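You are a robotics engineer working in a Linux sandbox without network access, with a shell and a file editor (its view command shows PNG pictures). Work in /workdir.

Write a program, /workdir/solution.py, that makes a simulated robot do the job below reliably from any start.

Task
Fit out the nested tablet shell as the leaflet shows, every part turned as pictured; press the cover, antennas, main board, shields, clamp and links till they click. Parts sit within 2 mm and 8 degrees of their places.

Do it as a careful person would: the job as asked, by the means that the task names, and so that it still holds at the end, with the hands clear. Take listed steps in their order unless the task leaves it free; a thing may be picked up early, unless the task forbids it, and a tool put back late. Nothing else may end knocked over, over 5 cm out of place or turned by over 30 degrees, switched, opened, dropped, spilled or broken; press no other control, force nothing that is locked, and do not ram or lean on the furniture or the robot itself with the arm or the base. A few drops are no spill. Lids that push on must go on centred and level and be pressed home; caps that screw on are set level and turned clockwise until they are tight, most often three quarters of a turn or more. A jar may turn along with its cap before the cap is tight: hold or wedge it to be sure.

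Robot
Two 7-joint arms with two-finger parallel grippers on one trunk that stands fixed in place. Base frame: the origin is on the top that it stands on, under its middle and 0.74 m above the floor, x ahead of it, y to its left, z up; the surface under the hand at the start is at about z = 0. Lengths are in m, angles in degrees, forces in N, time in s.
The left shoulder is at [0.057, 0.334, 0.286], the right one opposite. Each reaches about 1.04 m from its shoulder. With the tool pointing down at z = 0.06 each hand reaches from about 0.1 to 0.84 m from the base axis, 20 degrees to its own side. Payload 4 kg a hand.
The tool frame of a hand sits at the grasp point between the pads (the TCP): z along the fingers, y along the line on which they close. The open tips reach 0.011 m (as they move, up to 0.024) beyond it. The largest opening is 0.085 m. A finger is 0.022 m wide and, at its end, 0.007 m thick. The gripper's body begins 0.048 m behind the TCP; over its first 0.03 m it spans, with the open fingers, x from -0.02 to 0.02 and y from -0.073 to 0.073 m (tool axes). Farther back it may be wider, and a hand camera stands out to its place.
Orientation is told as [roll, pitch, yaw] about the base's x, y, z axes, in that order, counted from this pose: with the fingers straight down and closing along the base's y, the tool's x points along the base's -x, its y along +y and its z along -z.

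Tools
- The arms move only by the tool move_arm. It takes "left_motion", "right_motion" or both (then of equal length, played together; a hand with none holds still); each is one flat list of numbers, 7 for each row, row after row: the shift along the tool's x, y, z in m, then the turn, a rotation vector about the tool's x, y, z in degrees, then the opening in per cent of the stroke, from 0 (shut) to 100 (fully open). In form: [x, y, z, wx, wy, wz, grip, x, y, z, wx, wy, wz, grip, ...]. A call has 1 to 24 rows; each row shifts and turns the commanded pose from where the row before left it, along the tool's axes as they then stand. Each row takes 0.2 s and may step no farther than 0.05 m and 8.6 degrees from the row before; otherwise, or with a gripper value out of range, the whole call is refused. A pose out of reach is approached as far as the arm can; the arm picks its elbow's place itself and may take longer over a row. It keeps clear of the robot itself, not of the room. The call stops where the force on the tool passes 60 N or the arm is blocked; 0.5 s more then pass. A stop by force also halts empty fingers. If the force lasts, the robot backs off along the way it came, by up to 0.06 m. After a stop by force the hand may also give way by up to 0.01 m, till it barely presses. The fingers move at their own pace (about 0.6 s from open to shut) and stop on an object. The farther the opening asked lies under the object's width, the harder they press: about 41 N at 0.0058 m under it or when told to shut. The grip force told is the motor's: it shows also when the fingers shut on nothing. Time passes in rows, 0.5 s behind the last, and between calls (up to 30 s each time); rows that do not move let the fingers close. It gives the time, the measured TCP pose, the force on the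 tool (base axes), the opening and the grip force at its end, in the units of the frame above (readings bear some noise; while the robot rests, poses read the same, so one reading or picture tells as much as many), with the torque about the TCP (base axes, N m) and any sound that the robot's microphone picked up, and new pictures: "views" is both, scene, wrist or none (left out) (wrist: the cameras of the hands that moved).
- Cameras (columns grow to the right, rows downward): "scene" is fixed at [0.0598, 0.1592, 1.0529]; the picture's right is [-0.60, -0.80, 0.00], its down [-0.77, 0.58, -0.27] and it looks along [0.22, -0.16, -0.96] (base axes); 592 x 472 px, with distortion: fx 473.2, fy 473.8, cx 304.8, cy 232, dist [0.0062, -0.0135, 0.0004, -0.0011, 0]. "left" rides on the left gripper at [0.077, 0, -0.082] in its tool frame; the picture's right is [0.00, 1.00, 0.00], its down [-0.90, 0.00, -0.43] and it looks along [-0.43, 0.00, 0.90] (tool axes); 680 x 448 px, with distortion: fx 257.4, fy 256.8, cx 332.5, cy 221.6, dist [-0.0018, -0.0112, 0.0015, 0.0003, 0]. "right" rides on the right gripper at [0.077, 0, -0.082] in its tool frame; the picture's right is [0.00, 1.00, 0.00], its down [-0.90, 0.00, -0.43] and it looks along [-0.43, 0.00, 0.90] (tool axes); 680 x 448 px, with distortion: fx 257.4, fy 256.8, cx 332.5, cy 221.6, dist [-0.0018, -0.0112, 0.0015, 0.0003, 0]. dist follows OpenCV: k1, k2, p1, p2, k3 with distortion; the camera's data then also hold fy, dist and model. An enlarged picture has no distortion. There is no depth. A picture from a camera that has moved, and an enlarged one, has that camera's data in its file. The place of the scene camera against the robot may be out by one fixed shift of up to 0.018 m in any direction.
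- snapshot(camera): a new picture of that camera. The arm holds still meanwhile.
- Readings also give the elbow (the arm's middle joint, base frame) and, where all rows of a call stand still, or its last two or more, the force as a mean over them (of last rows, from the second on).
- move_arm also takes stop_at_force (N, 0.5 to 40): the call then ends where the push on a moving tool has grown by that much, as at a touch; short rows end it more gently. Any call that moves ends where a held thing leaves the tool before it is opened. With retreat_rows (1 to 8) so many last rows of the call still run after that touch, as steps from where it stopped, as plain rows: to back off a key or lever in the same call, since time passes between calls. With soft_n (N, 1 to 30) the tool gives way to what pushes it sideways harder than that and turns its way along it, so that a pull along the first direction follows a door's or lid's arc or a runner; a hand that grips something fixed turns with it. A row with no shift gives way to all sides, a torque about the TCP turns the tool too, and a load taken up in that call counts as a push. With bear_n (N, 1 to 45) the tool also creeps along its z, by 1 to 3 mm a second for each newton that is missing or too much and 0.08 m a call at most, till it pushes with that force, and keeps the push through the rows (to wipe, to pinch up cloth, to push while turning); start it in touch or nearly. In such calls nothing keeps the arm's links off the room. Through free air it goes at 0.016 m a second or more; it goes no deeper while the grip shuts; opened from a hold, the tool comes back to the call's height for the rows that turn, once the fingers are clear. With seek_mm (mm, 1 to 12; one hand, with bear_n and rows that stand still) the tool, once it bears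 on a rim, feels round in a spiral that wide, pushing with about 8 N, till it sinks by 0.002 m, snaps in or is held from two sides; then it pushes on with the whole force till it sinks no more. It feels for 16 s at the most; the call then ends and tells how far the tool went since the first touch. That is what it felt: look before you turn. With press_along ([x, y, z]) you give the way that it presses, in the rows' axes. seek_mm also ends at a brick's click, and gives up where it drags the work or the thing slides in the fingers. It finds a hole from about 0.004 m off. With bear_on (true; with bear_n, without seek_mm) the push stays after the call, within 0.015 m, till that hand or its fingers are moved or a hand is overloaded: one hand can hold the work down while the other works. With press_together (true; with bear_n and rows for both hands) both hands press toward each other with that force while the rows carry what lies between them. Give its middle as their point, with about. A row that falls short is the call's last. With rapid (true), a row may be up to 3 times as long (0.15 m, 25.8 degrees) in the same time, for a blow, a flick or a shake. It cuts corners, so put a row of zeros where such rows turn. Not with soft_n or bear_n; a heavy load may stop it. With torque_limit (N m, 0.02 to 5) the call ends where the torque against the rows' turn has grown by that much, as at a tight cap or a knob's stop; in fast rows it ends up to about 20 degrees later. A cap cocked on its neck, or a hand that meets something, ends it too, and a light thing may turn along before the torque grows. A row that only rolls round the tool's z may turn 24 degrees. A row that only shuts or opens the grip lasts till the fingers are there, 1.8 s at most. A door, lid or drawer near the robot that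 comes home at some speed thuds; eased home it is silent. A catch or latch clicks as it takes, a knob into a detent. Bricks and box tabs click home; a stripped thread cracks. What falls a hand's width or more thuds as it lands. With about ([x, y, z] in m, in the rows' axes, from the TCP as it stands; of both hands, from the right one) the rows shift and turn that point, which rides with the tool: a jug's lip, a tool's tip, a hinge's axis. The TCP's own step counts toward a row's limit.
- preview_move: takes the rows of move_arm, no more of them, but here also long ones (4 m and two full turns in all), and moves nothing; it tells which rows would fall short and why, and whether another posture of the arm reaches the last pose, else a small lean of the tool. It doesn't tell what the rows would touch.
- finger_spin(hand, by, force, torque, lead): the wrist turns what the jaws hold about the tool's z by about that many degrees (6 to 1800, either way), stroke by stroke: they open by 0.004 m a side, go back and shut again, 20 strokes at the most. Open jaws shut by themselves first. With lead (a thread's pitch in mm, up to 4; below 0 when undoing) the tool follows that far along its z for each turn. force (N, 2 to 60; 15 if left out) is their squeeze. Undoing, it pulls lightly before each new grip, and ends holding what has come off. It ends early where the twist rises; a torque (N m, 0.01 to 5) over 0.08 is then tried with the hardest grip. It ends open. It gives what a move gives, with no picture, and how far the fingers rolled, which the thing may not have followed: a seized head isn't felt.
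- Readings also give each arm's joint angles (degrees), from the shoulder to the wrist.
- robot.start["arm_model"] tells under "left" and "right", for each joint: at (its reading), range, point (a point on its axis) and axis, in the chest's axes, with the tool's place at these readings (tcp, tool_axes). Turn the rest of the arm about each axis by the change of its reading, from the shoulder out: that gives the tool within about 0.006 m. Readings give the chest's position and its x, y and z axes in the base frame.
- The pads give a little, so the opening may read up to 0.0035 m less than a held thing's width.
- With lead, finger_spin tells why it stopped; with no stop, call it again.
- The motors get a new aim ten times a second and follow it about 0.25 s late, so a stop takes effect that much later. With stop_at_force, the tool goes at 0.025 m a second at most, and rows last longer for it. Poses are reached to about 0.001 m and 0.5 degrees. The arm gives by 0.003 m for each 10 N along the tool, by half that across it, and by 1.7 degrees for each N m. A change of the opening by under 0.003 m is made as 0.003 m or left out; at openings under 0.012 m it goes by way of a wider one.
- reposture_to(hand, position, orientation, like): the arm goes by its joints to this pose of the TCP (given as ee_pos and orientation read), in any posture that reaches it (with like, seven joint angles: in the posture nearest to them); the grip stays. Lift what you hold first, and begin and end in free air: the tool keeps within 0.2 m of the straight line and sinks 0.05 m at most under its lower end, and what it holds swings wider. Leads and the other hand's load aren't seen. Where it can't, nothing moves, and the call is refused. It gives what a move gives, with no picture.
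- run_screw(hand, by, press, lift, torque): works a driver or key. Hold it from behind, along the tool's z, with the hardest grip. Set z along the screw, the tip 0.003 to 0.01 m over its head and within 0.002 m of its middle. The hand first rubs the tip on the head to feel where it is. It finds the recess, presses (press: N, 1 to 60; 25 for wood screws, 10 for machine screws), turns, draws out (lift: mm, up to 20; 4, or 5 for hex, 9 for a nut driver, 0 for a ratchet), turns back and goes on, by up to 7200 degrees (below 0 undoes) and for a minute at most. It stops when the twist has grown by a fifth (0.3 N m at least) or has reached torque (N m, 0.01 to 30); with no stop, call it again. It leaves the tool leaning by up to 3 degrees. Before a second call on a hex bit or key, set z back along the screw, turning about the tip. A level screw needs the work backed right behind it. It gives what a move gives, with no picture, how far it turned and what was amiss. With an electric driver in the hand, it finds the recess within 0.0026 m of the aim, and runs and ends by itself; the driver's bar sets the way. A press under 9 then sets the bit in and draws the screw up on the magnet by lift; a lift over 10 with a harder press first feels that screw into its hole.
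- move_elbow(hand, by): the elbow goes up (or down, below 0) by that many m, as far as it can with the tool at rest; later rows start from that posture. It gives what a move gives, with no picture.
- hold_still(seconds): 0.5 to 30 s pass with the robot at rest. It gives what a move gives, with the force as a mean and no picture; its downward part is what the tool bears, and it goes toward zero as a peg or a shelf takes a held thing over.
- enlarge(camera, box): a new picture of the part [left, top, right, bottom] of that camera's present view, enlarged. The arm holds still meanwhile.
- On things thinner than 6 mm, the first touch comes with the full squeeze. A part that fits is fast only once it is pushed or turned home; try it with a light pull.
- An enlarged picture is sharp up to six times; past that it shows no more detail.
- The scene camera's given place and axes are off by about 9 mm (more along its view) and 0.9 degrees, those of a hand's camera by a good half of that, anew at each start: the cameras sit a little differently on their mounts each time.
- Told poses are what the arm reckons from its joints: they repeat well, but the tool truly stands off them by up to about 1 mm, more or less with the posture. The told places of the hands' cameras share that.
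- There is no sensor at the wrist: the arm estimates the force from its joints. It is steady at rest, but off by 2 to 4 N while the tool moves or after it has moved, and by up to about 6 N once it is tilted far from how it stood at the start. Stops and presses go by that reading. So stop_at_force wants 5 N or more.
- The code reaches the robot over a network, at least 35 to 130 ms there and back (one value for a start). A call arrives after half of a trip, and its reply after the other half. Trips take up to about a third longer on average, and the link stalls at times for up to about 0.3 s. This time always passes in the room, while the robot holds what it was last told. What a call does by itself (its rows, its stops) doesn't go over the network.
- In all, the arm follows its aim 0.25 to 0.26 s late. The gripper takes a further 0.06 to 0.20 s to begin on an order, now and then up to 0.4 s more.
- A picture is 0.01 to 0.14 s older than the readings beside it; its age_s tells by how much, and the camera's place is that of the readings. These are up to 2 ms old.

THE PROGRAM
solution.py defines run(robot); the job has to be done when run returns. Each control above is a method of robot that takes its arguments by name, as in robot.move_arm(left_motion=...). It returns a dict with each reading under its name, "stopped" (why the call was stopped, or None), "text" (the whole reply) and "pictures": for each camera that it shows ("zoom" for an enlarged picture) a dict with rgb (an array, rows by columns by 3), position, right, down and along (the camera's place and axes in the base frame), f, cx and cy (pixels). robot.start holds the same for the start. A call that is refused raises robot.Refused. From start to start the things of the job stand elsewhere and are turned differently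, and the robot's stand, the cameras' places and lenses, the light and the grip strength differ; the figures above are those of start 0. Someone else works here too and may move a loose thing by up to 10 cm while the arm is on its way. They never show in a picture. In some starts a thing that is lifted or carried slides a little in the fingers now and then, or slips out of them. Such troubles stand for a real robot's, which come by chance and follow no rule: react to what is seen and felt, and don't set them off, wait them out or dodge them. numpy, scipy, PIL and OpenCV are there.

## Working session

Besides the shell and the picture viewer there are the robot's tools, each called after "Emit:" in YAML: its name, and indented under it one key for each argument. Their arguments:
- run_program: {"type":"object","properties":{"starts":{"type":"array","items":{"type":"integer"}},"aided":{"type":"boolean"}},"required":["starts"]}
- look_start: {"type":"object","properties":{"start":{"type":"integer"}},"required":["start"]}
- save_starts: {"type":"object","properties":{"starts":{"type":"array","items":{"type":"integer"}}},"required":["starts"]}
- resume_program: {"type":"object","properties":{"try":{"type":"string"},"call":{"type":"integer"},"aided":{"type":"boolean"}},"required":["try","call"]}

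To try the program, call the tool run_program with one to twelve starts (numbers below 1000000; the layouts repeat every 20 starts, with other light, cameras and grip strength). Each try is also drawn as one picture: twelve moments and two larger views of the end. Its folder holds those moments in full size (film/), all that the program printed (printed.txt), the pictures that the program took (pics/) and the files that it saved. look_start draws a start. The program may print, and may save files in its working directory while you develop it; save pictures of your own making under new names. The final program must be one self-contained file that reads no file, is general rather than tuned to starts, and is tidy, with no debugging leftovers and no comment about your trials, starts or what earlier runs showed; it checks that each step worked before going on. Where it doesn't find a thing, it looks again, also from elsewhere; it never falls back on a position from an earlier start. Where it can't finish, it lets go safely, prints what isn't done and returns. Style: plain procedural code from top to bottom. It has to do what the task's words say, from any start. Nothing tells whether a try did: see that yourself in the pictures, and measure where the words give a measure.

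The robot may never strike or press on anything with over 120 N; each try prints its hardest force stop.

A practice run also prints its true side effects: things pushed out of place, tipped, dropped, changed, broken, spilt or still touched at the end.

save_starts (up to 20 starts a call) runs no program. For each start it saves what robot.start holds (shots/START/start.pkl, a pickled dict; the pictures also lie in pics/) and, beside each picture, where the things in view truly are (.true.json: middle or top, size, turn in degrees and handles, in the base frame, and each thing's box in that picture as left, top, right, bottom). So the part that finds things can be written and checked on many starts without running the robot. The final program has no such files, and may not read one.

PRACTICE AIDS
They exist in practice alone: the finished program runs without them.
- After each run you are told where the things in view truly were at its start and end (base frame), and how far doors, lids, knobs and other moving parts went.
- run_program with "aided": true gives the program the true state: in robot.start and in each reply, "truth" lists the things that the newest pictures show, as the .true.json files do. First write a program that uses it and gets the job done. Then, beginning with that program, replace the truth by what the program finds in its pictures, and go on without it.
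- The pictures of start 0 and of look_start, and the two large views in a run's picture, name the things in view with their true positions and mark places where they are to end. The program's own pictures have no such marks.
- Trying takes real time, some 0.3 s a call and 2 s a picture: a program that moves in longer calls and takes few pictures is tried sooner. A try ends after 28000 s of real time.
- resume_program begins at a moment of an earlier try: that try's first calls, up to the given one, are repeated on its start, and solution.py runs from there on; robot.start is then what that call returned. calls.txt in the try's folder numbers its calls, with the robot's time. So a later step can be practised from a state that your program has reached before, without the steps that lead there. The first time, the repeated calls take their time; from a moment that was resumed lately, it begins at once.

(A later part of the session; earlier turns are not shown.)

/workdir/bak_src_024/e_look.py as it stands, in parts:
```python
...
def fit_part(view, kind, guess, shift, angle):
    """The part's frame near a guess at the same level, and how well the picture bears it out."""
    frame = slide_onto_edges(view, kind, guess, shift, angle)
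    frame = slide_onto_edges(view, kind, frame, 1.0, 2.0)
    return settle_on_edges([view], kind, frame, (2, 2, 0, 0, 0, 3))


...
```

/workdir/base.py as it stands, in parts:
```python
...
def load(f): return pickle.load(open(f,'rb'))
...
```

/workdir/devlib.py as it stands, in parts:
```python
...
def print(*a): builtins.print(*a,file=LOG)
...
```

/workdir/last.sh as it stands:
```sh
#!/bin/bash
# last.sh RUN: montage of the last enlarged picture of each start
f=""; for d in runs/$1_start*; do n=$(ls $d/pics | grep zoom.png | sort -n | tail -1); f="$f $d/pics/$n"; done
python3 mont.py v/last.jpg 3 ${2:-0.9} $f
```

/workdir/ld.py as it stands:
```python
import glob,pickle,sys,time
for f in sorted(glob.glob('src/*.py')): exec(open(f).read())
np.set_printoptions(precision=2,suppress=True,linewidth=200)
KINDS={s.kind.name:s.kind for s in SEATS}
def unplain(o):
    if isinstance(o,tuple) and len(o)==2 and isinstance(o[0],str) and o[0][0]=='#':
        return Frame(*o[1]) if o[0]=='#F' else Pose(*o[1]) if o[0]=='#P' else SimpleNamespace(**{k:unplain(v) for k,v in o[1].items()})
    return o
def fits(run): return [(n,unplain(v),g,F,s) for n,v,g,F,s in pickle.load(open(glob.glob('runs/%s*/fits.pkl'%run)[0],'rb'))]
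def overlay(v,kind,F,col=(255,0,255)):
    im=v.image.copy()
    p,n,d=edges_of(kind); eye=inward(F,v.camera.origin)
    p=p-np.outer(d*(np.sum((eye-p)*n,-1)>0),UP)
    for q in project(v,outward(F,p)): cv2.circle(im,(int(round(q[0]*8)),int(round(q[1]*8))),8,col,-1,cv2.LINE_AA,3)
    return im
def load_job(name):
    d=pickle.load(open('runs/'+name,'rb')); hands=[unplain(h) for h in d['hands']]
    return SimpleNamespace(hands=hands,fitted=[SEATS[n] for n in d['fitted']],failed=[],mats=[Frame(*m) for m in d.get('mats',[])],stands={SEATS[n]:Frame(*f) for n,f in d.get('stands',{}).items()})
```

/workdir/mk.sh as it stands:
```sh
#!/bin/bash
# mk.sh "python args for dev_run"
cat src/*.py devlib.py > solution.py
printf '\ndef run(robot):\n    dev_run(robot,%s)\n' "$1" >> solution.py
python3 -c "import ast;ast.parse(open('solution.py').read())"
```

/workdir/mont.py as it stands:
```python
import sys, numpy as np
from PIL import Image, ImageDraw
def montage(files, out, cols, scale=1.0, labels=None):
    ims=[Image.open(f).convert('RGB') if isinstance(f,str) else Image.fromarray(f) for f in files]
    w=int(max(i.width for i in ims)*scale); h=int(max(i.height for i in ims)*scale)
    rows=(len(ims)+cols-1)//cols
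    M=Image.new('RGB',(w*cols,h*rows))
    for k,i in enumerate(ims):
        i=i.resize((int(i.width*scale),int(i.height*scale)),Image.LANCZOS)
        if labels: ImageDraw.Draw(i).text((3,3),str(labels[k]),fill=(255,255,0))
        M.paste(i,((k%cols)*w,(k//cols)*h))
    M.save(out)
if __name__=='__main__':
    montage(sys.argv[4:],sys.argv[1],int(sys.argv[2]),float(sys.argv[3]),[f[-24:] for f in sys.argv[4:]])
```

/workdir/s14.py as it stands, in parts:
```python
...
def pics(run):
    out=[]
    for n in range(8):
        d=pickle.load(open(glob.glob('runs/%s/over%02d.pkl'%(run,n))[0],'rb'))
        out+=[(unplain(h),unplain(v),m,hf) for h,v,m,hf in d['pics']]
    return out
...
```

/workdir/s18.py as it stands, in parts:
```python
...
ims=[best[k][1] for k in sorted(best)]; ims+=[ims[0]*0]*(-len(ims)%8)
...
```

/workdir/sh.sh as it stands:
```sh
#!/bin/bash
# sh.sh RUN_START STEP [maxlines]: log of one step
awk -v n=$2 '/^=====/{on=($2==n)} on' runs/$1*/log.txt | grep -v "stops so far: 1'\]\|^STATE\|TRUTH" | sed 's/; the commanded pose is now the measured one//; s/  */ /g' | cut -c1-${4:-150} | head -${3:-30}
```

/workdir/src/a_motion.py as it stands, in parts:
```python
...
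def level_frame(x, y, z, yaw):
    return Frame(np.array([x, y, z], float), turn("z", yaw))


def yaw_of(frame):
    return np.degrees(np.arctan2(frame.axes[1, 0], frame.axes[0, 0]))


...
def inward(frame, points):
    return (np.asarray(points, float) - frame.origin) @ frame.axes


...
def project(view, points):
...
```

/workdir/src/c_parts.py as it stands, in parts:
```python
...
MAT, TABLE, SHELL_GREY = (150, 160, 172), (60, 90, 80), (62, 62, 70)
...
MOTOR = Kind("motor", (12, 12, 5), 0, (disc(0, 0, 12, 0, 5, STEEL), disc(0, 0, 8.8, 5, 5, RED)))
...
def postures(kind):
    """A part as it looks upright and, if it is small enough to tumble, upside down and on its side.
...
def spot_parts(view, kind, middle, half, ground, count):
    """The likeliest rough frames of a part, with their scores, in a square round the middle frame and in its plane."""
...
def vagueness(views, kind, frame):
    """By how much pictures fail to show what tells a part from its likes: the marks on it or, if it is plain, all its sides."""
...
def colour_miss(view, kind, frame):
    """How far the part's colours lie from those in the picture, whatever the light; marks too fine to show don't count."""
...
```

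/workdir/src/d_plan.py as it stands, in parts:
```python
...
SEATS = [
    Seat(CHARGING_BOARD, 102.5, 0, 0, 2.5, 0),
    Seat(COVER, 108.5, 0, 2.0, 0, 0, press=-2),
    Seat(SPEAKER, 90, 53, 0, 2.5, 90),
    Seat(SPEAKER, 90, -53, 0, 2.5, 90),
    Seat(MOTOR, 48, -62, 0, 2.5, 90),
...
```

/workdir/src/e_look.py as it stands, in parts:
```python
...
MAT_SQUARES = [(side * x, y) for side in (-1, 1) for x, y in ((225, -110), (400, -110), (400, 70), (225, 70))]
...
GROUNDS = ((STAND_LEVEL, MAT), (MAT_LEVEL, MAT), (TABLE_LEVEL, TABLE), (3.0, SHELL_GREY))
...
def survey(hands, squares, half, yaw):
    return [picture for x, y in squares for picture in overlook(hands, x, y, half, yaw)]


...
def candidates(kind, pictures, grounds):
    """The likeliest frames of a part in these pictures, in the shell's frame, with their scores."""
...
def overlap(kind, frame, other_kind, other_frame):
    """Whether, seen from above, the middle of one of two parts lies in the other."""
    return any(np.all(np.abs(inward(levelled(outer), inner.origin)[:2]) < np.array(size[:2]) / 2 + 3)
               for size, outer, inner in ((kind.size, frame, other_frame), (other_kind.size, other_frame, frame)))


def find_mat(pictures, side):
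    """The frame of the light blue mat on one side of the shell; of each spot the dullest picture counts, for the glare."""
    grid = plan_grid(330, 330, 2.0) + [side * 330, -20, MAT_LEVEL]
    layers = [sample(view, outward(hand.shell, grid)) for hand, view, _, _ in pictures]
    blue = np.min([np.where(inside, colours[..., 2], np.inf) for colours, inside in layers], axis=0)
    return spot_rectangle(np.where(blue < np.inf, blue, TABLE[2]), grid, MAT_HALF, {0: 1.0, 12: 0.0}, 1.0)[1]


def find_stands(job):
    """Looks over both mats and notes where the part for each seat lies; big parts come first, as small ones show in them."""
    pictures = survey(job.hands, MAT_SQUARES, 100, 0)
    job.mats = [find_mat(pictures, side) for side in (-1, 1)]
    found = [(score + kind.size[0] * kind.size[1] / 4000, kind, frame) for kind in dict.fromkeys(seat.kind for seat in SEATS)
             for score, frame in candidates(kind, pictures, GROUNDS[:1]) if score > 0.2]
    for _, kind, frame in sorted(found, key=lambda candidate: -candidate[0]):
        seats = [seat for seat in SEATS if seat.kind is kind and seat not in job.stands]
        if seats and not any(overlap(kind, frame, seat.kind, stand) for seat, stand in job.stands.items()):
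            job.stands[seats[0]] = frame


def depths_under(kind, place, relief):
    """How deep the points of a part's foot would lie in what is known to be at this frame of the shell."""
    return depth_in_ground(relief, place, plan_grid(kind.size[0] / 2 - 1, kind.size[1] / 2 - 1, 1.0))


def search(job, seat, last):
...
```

View /workdir/v/m245.jpg

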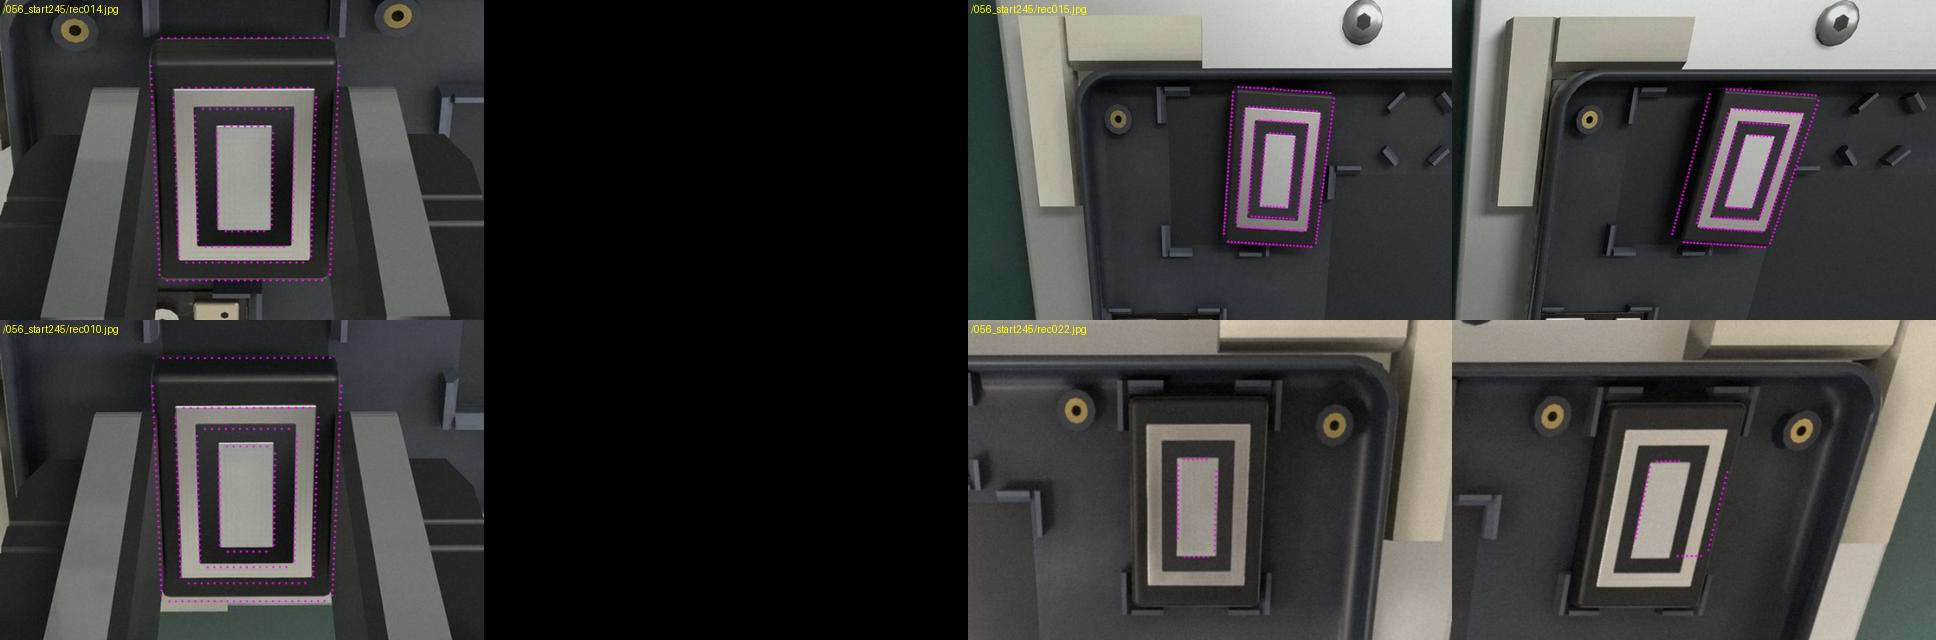

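```bash
cd /workdir; cat s51.py; ./sh.sh 056_start245 4 110 170 | grep "over#" | head -8; cat > s54.py <<'E'
from ld import *
d,k=sys.argv[1],int(sys.argv[2]); P=np.array([float(a) for a in sys.argv[3:6]])
r=pickle.load(open('runs/%s/over%02d.pkl'%(d,k),'rb')); h,v,m,hf=r['pics'][0]; h,v=unplain(h),unplain(v)
im=v.image.copy(); q=project(v,P); print(inward(h.shell,P),q,im.shape)
crop=cv2.getRectSubPix(im,(110,110),tuple(map(float,q))); crop=cv2.resize(crop,(im.shape[0],im.shape[0]),interpolation=cv2.INTER_CUBIC)
cv2.imwrite('v/o.jpg',np.hstack([im,crop])[...,::-1])
E
python3 s54.py 056_start245 8 186 -159 11
```

```text
exec(open('ds.py').read())
for f in ('052_start181/over11','052_start190/over10','052_start190/over11','052_start190/over14','052_start190/over15','052_start190/over26'):
    d=pickle.load(open('runs/%s.pkl'%f,'rb')); pics=[(unplain(h),unplain(v),m,hf) for h,v,m,hf in d['pics']]
    print(f)
    for n,shape in enumerate(postures(LINK)):
        c=sorted(candidates(shape,pics,GROUNDS[min(n,1):]),key=lambda c:-c[0])[:2]
        print('  ',n,[(round(float(s),2),F.origin.round(),round(yaw_of(F))) for s,F in c])
 over#8 left at 189 -114 z 114
 over#9 left at 119 -184 z 133
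 over#10 left at 259 -184 z 133
 over#11 left at 259 -44 z 133
 over#12 left at 119 -44 z 133
 over#13 left at -400 -110 z 230
 over#14 left at -400 80 z 190
 over#15 right at -200 -110 z 190
[ 188.92 -134.31   -2.5 ] [310.42 198.04] (449, 680, 3)
```

View /workdir/v/o.jpg

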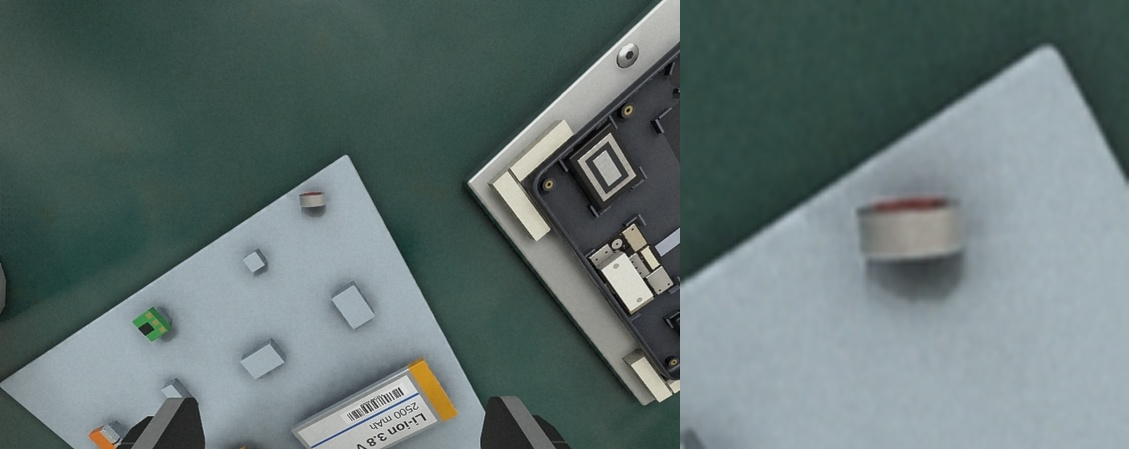

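```bash
cd /workdir; python3 - <<'E'
import glob,re
from collections import Counter
C=Counter(); T=Counter()
for f in sorted(glob.glob('runs/0[345]*/log.txt')):
    for blk in open(f).read().split('===== ')[1:]:
        name=blk.split('\n')[0].split(' ',1)[1]; blk=blk.split('RECHECK')[0]
        C[name]+=len(re.findall(r'did not get through \(stopped in row \d+ \(\w+ hand\): the held thing left',blk)); T[name]+=len(re.findall(r' sq [123]\d\.',blk))
for k in T: print(k,C[k],T[k],'%.1f%%'%(100*C[k]/max(T[k],1)))
E
./sh.sh 056_start259 15 60 170 | grep -v "over#\|nudged"; python3 mont.py v/m259.jpg 2 0.6 $(grep -A400 "===== 15" runs/056_start259/log.txt | grep -o "exam#[0-9]*" | head -6 | sed 's/exam#//' | xargs printf 'runs/056_start259/rec%03d.jpg ')
```

```text
charging board 0 76 0.0%
port cover 1 103 1.0%
speaker 4 190 2.1%
motor 1 92 1.1%
headphone jack 0 116 0.0%
volume keys 4 106 3.8%
front camera 0 67 0.0%
rear camera 1 80 1.2%
antenna 6 160 3.8%
main board 2 87 2.3%
large shield 0 118 0.0%
small shield 4 169 2.4%
ribbon clamp 0 81 0.0%
battery cell 18 314 5.7%
battery link 11 260 4.2%
now fit 0 11 0.0%
===== 15 battery cell
 exam#31 r sup 0.94/1 [413.5 -16.4] z 13.0 yaw 8 tilt 0.0 moved 0.3
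 carry right grip 0 0 [0. 0. 0.3] drop 0.0 d 253
 conf#32 sup 0.91 [ 0.25 -0.62]
 push [ 0.24 -0.27 -0.61] F [ 0.3 -1.2 -0.8]
 open 39.0 gap 44.1 sq 19.4 F [ 0.4 -1. 0.1] t=673.9
 turned by -3
DEV DROP at 0.27; trying again
 exam#33 r sup 0.86/4 [304.3 8.2] z 11.6 yaw 10 tilt 18.8 moved 1.5
 DRAG [46. 8.] 0
 hover right lean 0
 push [-0.28 0.39 0.9 ] F [-0.6 -2.1 3.5]
 push [-0.28 0.39 1.8 ] F [-0.6 -2.1 6.8]
 push [ 0.48 -1.07 -0.1 ] F [ 0. 0. -0.1]
 exam#34 r sup -0.25/61 NONE [346. 15.8] z 7.0 yaw 9 tilt 4.0 moved 4.7
the battery cell is not there; looking elsewhere
 exam#35 r sup 0.78/70 [304.8 8.3] z 6.9 yaw 10 tilt 5.2 moved 0.6
 DRAG [5. 8.] 0
 hover right lean 0
 push [0.13 0.4 2.02] F [-0.7 -1.4 5.6]
 push [-0.03 0.47 0.52] F [-0.6 0.9 0.3]
 exam#36 r sup 0.81/66 NONE [306.3 -2.9] z 4.9 yaw 11 tilt 0.8 moved 19.4
the battery cell is not there; looking elsewhere
 exam#37 r sup 0.76/67 NONE [306.2 -3.1] z 4.9 yaw 11 tilt 0.8 moved 0.1
the battery cell is not there; looking elsewhere
 exam#38 r sup 0.01/61 NONE [229.5 -17.2] z 5.1 yaw -156 tilt 40.3 moved 12.1
the battery cell is not there; looking elsewhere
 elbow reposture_to right [-41.2, 17.5, -32.6, 56.1, 9.7, 108.7, 12.8] -> [-22.6, 15.0, -2.4, 56.8, 0.4, 108.2, 20.4] t=877 
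 elbow reposture_to right [-42.0, 17.9, -34.8, 56.0, 10.7, 108.9, 12.1] -> [-22.0, 14.9, -1.5, 57.0, 0.2, 108.1, 20.6] t=938 
 exam#39 r sup 0.77/74 NONE [306.3 -3.1] z 5.3 yaw 11 tilt 0.8 moved 0.5
the battery cell is not there; looking elsewhere
 exam#40 r sup 0.79/69 NONE [306.4 -3. ] z 4.9 yaw 11 tilt 0.6 moved 0.9
the battery cell is not there; looking elsewhere
```

View /workdir/v/m259.jpg

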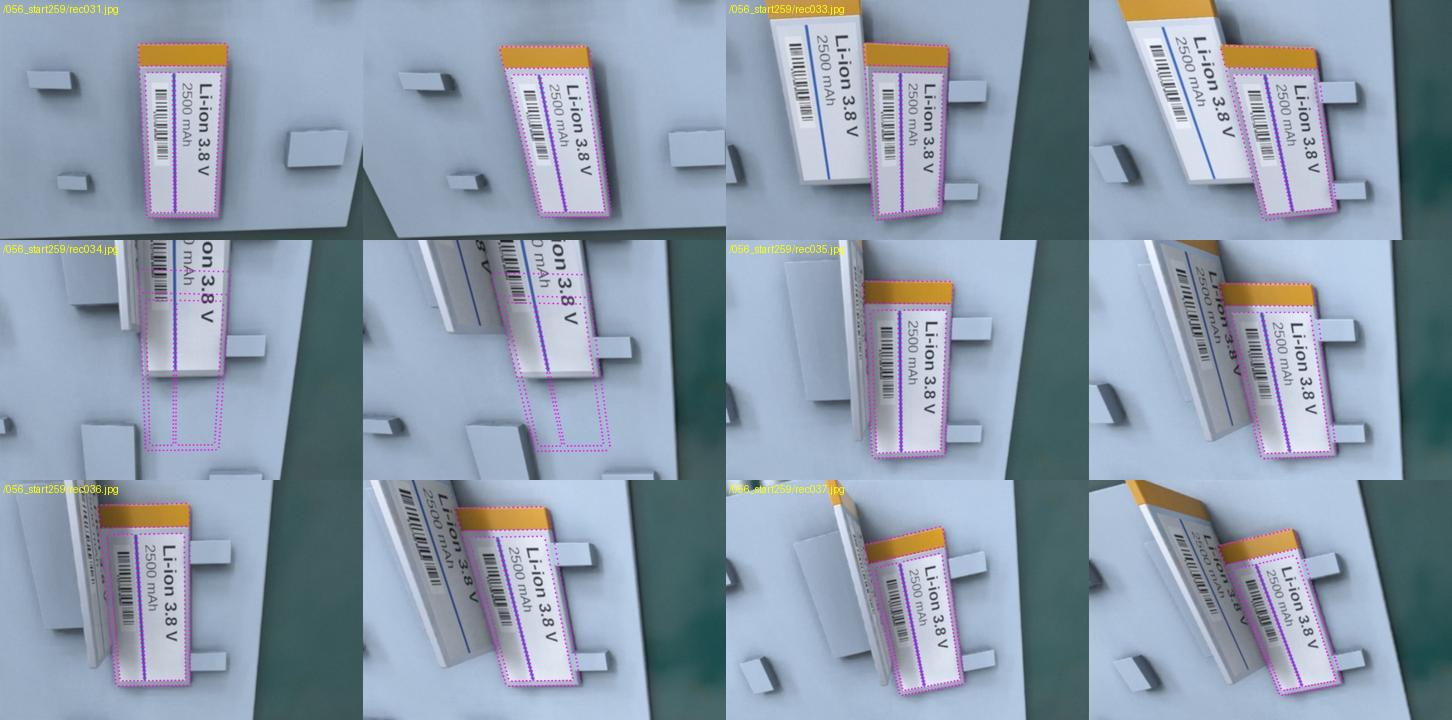

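```bash
cd /workdir; python3 - <<'E'
p='src/e_look.py'; s=open(p).read()
old=s[s.index('def find_stands(job):'):s.index('def depths_under')]
new='''def find_stands(job):
    """Looks over both mats and notes where the part for each seat lies. Big parts are told first, as small ones show in them.
    Of two like parts the nearer one gets the earlier seat, so that it is not carried over the other."""
    pictures = survey(job.hands, MAT_SQUARES, 100, 0)
    job.mats = [find_mat(pictures, side) for side in (-1, 1)]
    found = [(score + kind.size[0] * kind.size[1] / 4000, kind, frame) for kind in dict.fromkeys(seat.kind for seat in SEATS)
             for score, frame in candidates(kind, pictures, GROUNDS[:1]) if score > 0.2]
    parts = []
    for _, kind, frame in sorted(found, key=lambda candidate: -candidate[0]):
        wanted = sum(seat.kind is kind for seat in SEATS) > sum(other is kind for other, _ in parts)
        if wanted and not any(overlap(kind, frame, *part) for part in parts):
            parts.append((kind, frame))
    for kind, frame in sorted(parts, key=lambda part: np.linalg.norm(part[1].origin)):
        job.stands[next(seat for seat in SEATS if seat.kind is kind and seat not in job.stands)] = frame


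'''
open(p,'w').write(s.replace(old,new))
E
cat > s55.py <<'E'
exec(open('ds.py').read())
P=np.array([186,-159,5.]); ims=[]
for k in (8,9,10,11,12,17,19):
    d=pickle.load(open('runs/056_start245/over%02d.pkl'%k,'rb')); pics=[(unplain(h),unplain(v),m,hf) for h,v,m,hf in d['pics']]
    h,v,m,hf=pics[0]
    if np.abs(P-m)[:2].max()>hf+20: continue
    ims.append(cv2.resize(cv2.getRectSubPix(v.image,(70,70),tuple(map(float,project(v,P+[0,0,6])))),(280,280),interpolation=cv2.INTER_CUBIC))
    for n,shape in enumerate(postures(MOTOR)):
        s,F=spot_parts(v,shape,level_frame(*P,0),6,MAT,1)[0]; G,sup=fit_part(v,shape,F,2.0,7.0)
        top=[round(float(t[0]),2) for t in spot_parts(v,shape,level_frame(*m[:2],5,0),hf+20,MAT,6)]
        print(k,n,'spot %.2f sup %.2f col %.2f vag %.2f'%(s,sup,colour_miss(v,shape,G),vagueness([v],shape,G)),G.origin-P,round(yaw_of(G)),top)
cv2.imwrite('v/o.jpg',np.hstack(ims)[...,::-1])
E
python3 s55.py
```

```text
8 0 spot 0.27 sup 0.30 col 0.58 vag 0.08 [ 2.69 -1.36 -0.  ] 0 [0.27, 0.13, 0.1, 0.08, 0.08, 0.08]
8 1 spot 0.26 sup 0.35 col 0.06 vag 0.25 [ 2.7  -1.31 -0.  ] 0 [0.58, 0.46, 0.46, 0.35, 0.29, 0.26]
8 2 spot 0.35 sup 0.77 col 0.04 vag 0.58 [ 1.35  0.83 -0.  ] 140 [0.69, 0.53, 0.51, 0.51, 0.48, 0.43]
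9 0 spot 0.76 sup 0.20 col 0.45 vag 0.20 [-2.53  3.47 -0.  ] 0 [0.76, 0.18, 0.17, 0.15, 0.14, 0.14]
9 1 spot 0.24 sup 0.30 col 0.09 vag 0.59 [ 3.73 -1.86  0.  ] 0 [0.58, 0.48, 0.42, 0.42, 0.41, 0.41]
9 2 spot 0.21 sup 0.45 col 0.62 vag 0.08 [-4.82  2.64 -0.  ] 136 [0.62, 0.58, 0.54, 0.54, 0.51, 0.48]
10 0 spot 0.25 sup 0.33 col 0.56 vag 0.15 [ 2.66 -1.42 -0.  ] 0 [0.25, 0.15, 0.15, 0.14, 0.13, 0.11]
10 1 spot 0.33 sup 0.19 col 0.08 vag 0.47 [-1.52  1.69  0.  ] 0 [0.56, 0.52, 0.48, 0.47, 0.39, 0.33]
10 2 spot 0.42 sup 0.48 col 0.03 vag 0.56 [-0.87 -1.56  0.  ] 132 [0.68, 0.67, 0.55, 0.54, 0.45, 0.44]
19 0 spot 0.14 sup 0.37 col 0.53 vag 0.06 [-0.44 -1.4   0.  ] 0 [0.47, 0.47, 0.37, 0.15, 0.15, 0.14]
19 1 spot 0.19 sup 0.48 col 0.06 vag 0.29 [ 0.16  0.31 -0.  ] 0 [0.56, 0.49, 0.45, 0.39, 0.38, 0.3]
19 2 spot 0.24 sup 0.45 col 0.11 vag 0.25 [-0.76  1.16 -0.  ] 163 [0.67, 0.58, 0.5, 0.47, 0.43, 0.41]
```

View /workdir/v/o.jpg

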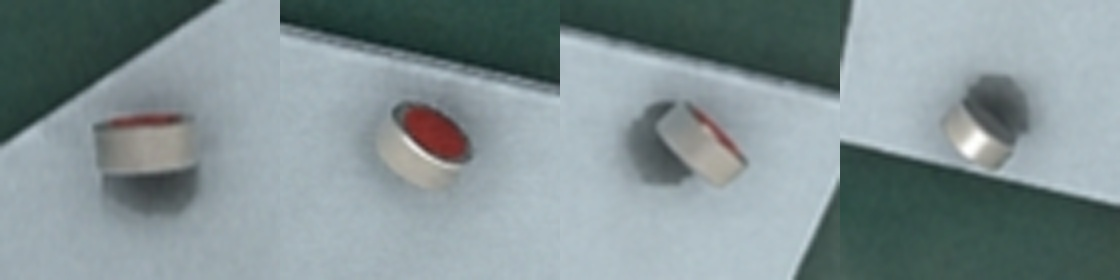

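```bash
cd /workdir && ls && wc -l src/*.py && diff -r src bak_src_054 && cat mk.sh && cat last.sh
```

```text
ba1.py
ba2.py
bak_src_020
bak_src_023
bak_src_024
bak_src_031
bak_src_033
bak_src_034
bak_src_044
bak_src_049
bak_src_051
bak_src_052
bak_src_054
base.py
dev1.py
dev2.py
dev3.py
dev4.py
dev5.py
devlib.py
ds.py
dv.py
exp
geo.py
h1.py
h2.py
last.sh
ld.py
lg.py
lg.sh
lg2.sh
m1.py
m2.py
mk.sh
mont.py
old_handling.txt
p1.py
p2.py
p3.py
p4.py
p5.py
p6.py
pics
runs
s1.py
s10.py
s11.py
s12.py
s13.py
s14.py
s15.py
s16.py
s17.py
s18.py
s19.py
s2.py
s20.py
s21.py
s22.py
s23.py
s24.py
s25.py
s26.py
s27.py
s28.py
s29.py
s3.py
s30.py
s31.py
s32.py
s33.py
s34.py
s35.py
s36.py
s37.py
s38.py
s39.py
s4.py
s40.py
s41.py
s42.py
s43.py
s44.py
s45.py
s46.py
s47.py
s48.py
s49.py
s5.py
s50.py
s51.py
s52.py
s53.py
s54.py
s55.py
s6.py
s7.py
s8.py
s9.py
sh.sh
shellpnp.py
shots
solution.py
src
start0
t1.py
t2.py
t3.py
t4.py
t5.py
t9.py
v
  448 src/a_motion.py
  154 src/b_shell.py
  289 src/c_parts.py
  322 src/d_plan.py
  269 src/e_look.py
  179 src/f_handle.py
  192 src/g_run.py
 1853 total
diff -r src/e_look.py bak_src_054/e_look.py
69,70c69
<     """Looks over both mats and notes where the part for each seat lies. Big parts are told first, as small ones show in them.
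<     Of two like parts the nearer one gets the earlier seat, so that it is not carried over the other."""
---
>     """Looks over both mats and notes where the part for each seat lies; big parts come first, as small ones show in them."""
75d73
<     parts = []
77,81c75,77
<         wanted = sum(seat.kind is kind for seat in SEATS) > sum(other is kind for other, _ in parts)
<         if wanted and not any(overlap(kind, frame, *part) for part in parts):
<             parts.append((kind, frame))
<     for kind, frame in sorted(parts, key=lambda part: np.linalg.norm(part[1].origin)):
<         job.stands[next(seat for seat in SEATS if seat.kind is kind and seat not in job.stands)] = frame
---
>         seats = [seat for seat in SEATS if seat.kind is kind and seat not in job.stands]
>         if seats and not any(overlap(kind, frame, seat.kind, stand) for seat, stand in job.stands.items()):
>             job.stands[seats[0]] = frame
diff -r src/g_run.py bak_src_054/g_run.py
79c79
<         if shape.size != seat.kind.size or misplacement(shape, seen, guess) > 12:
---
>         if shape.size != seat.kind.size or misplacement(shape, seen, guess) > 6:
```

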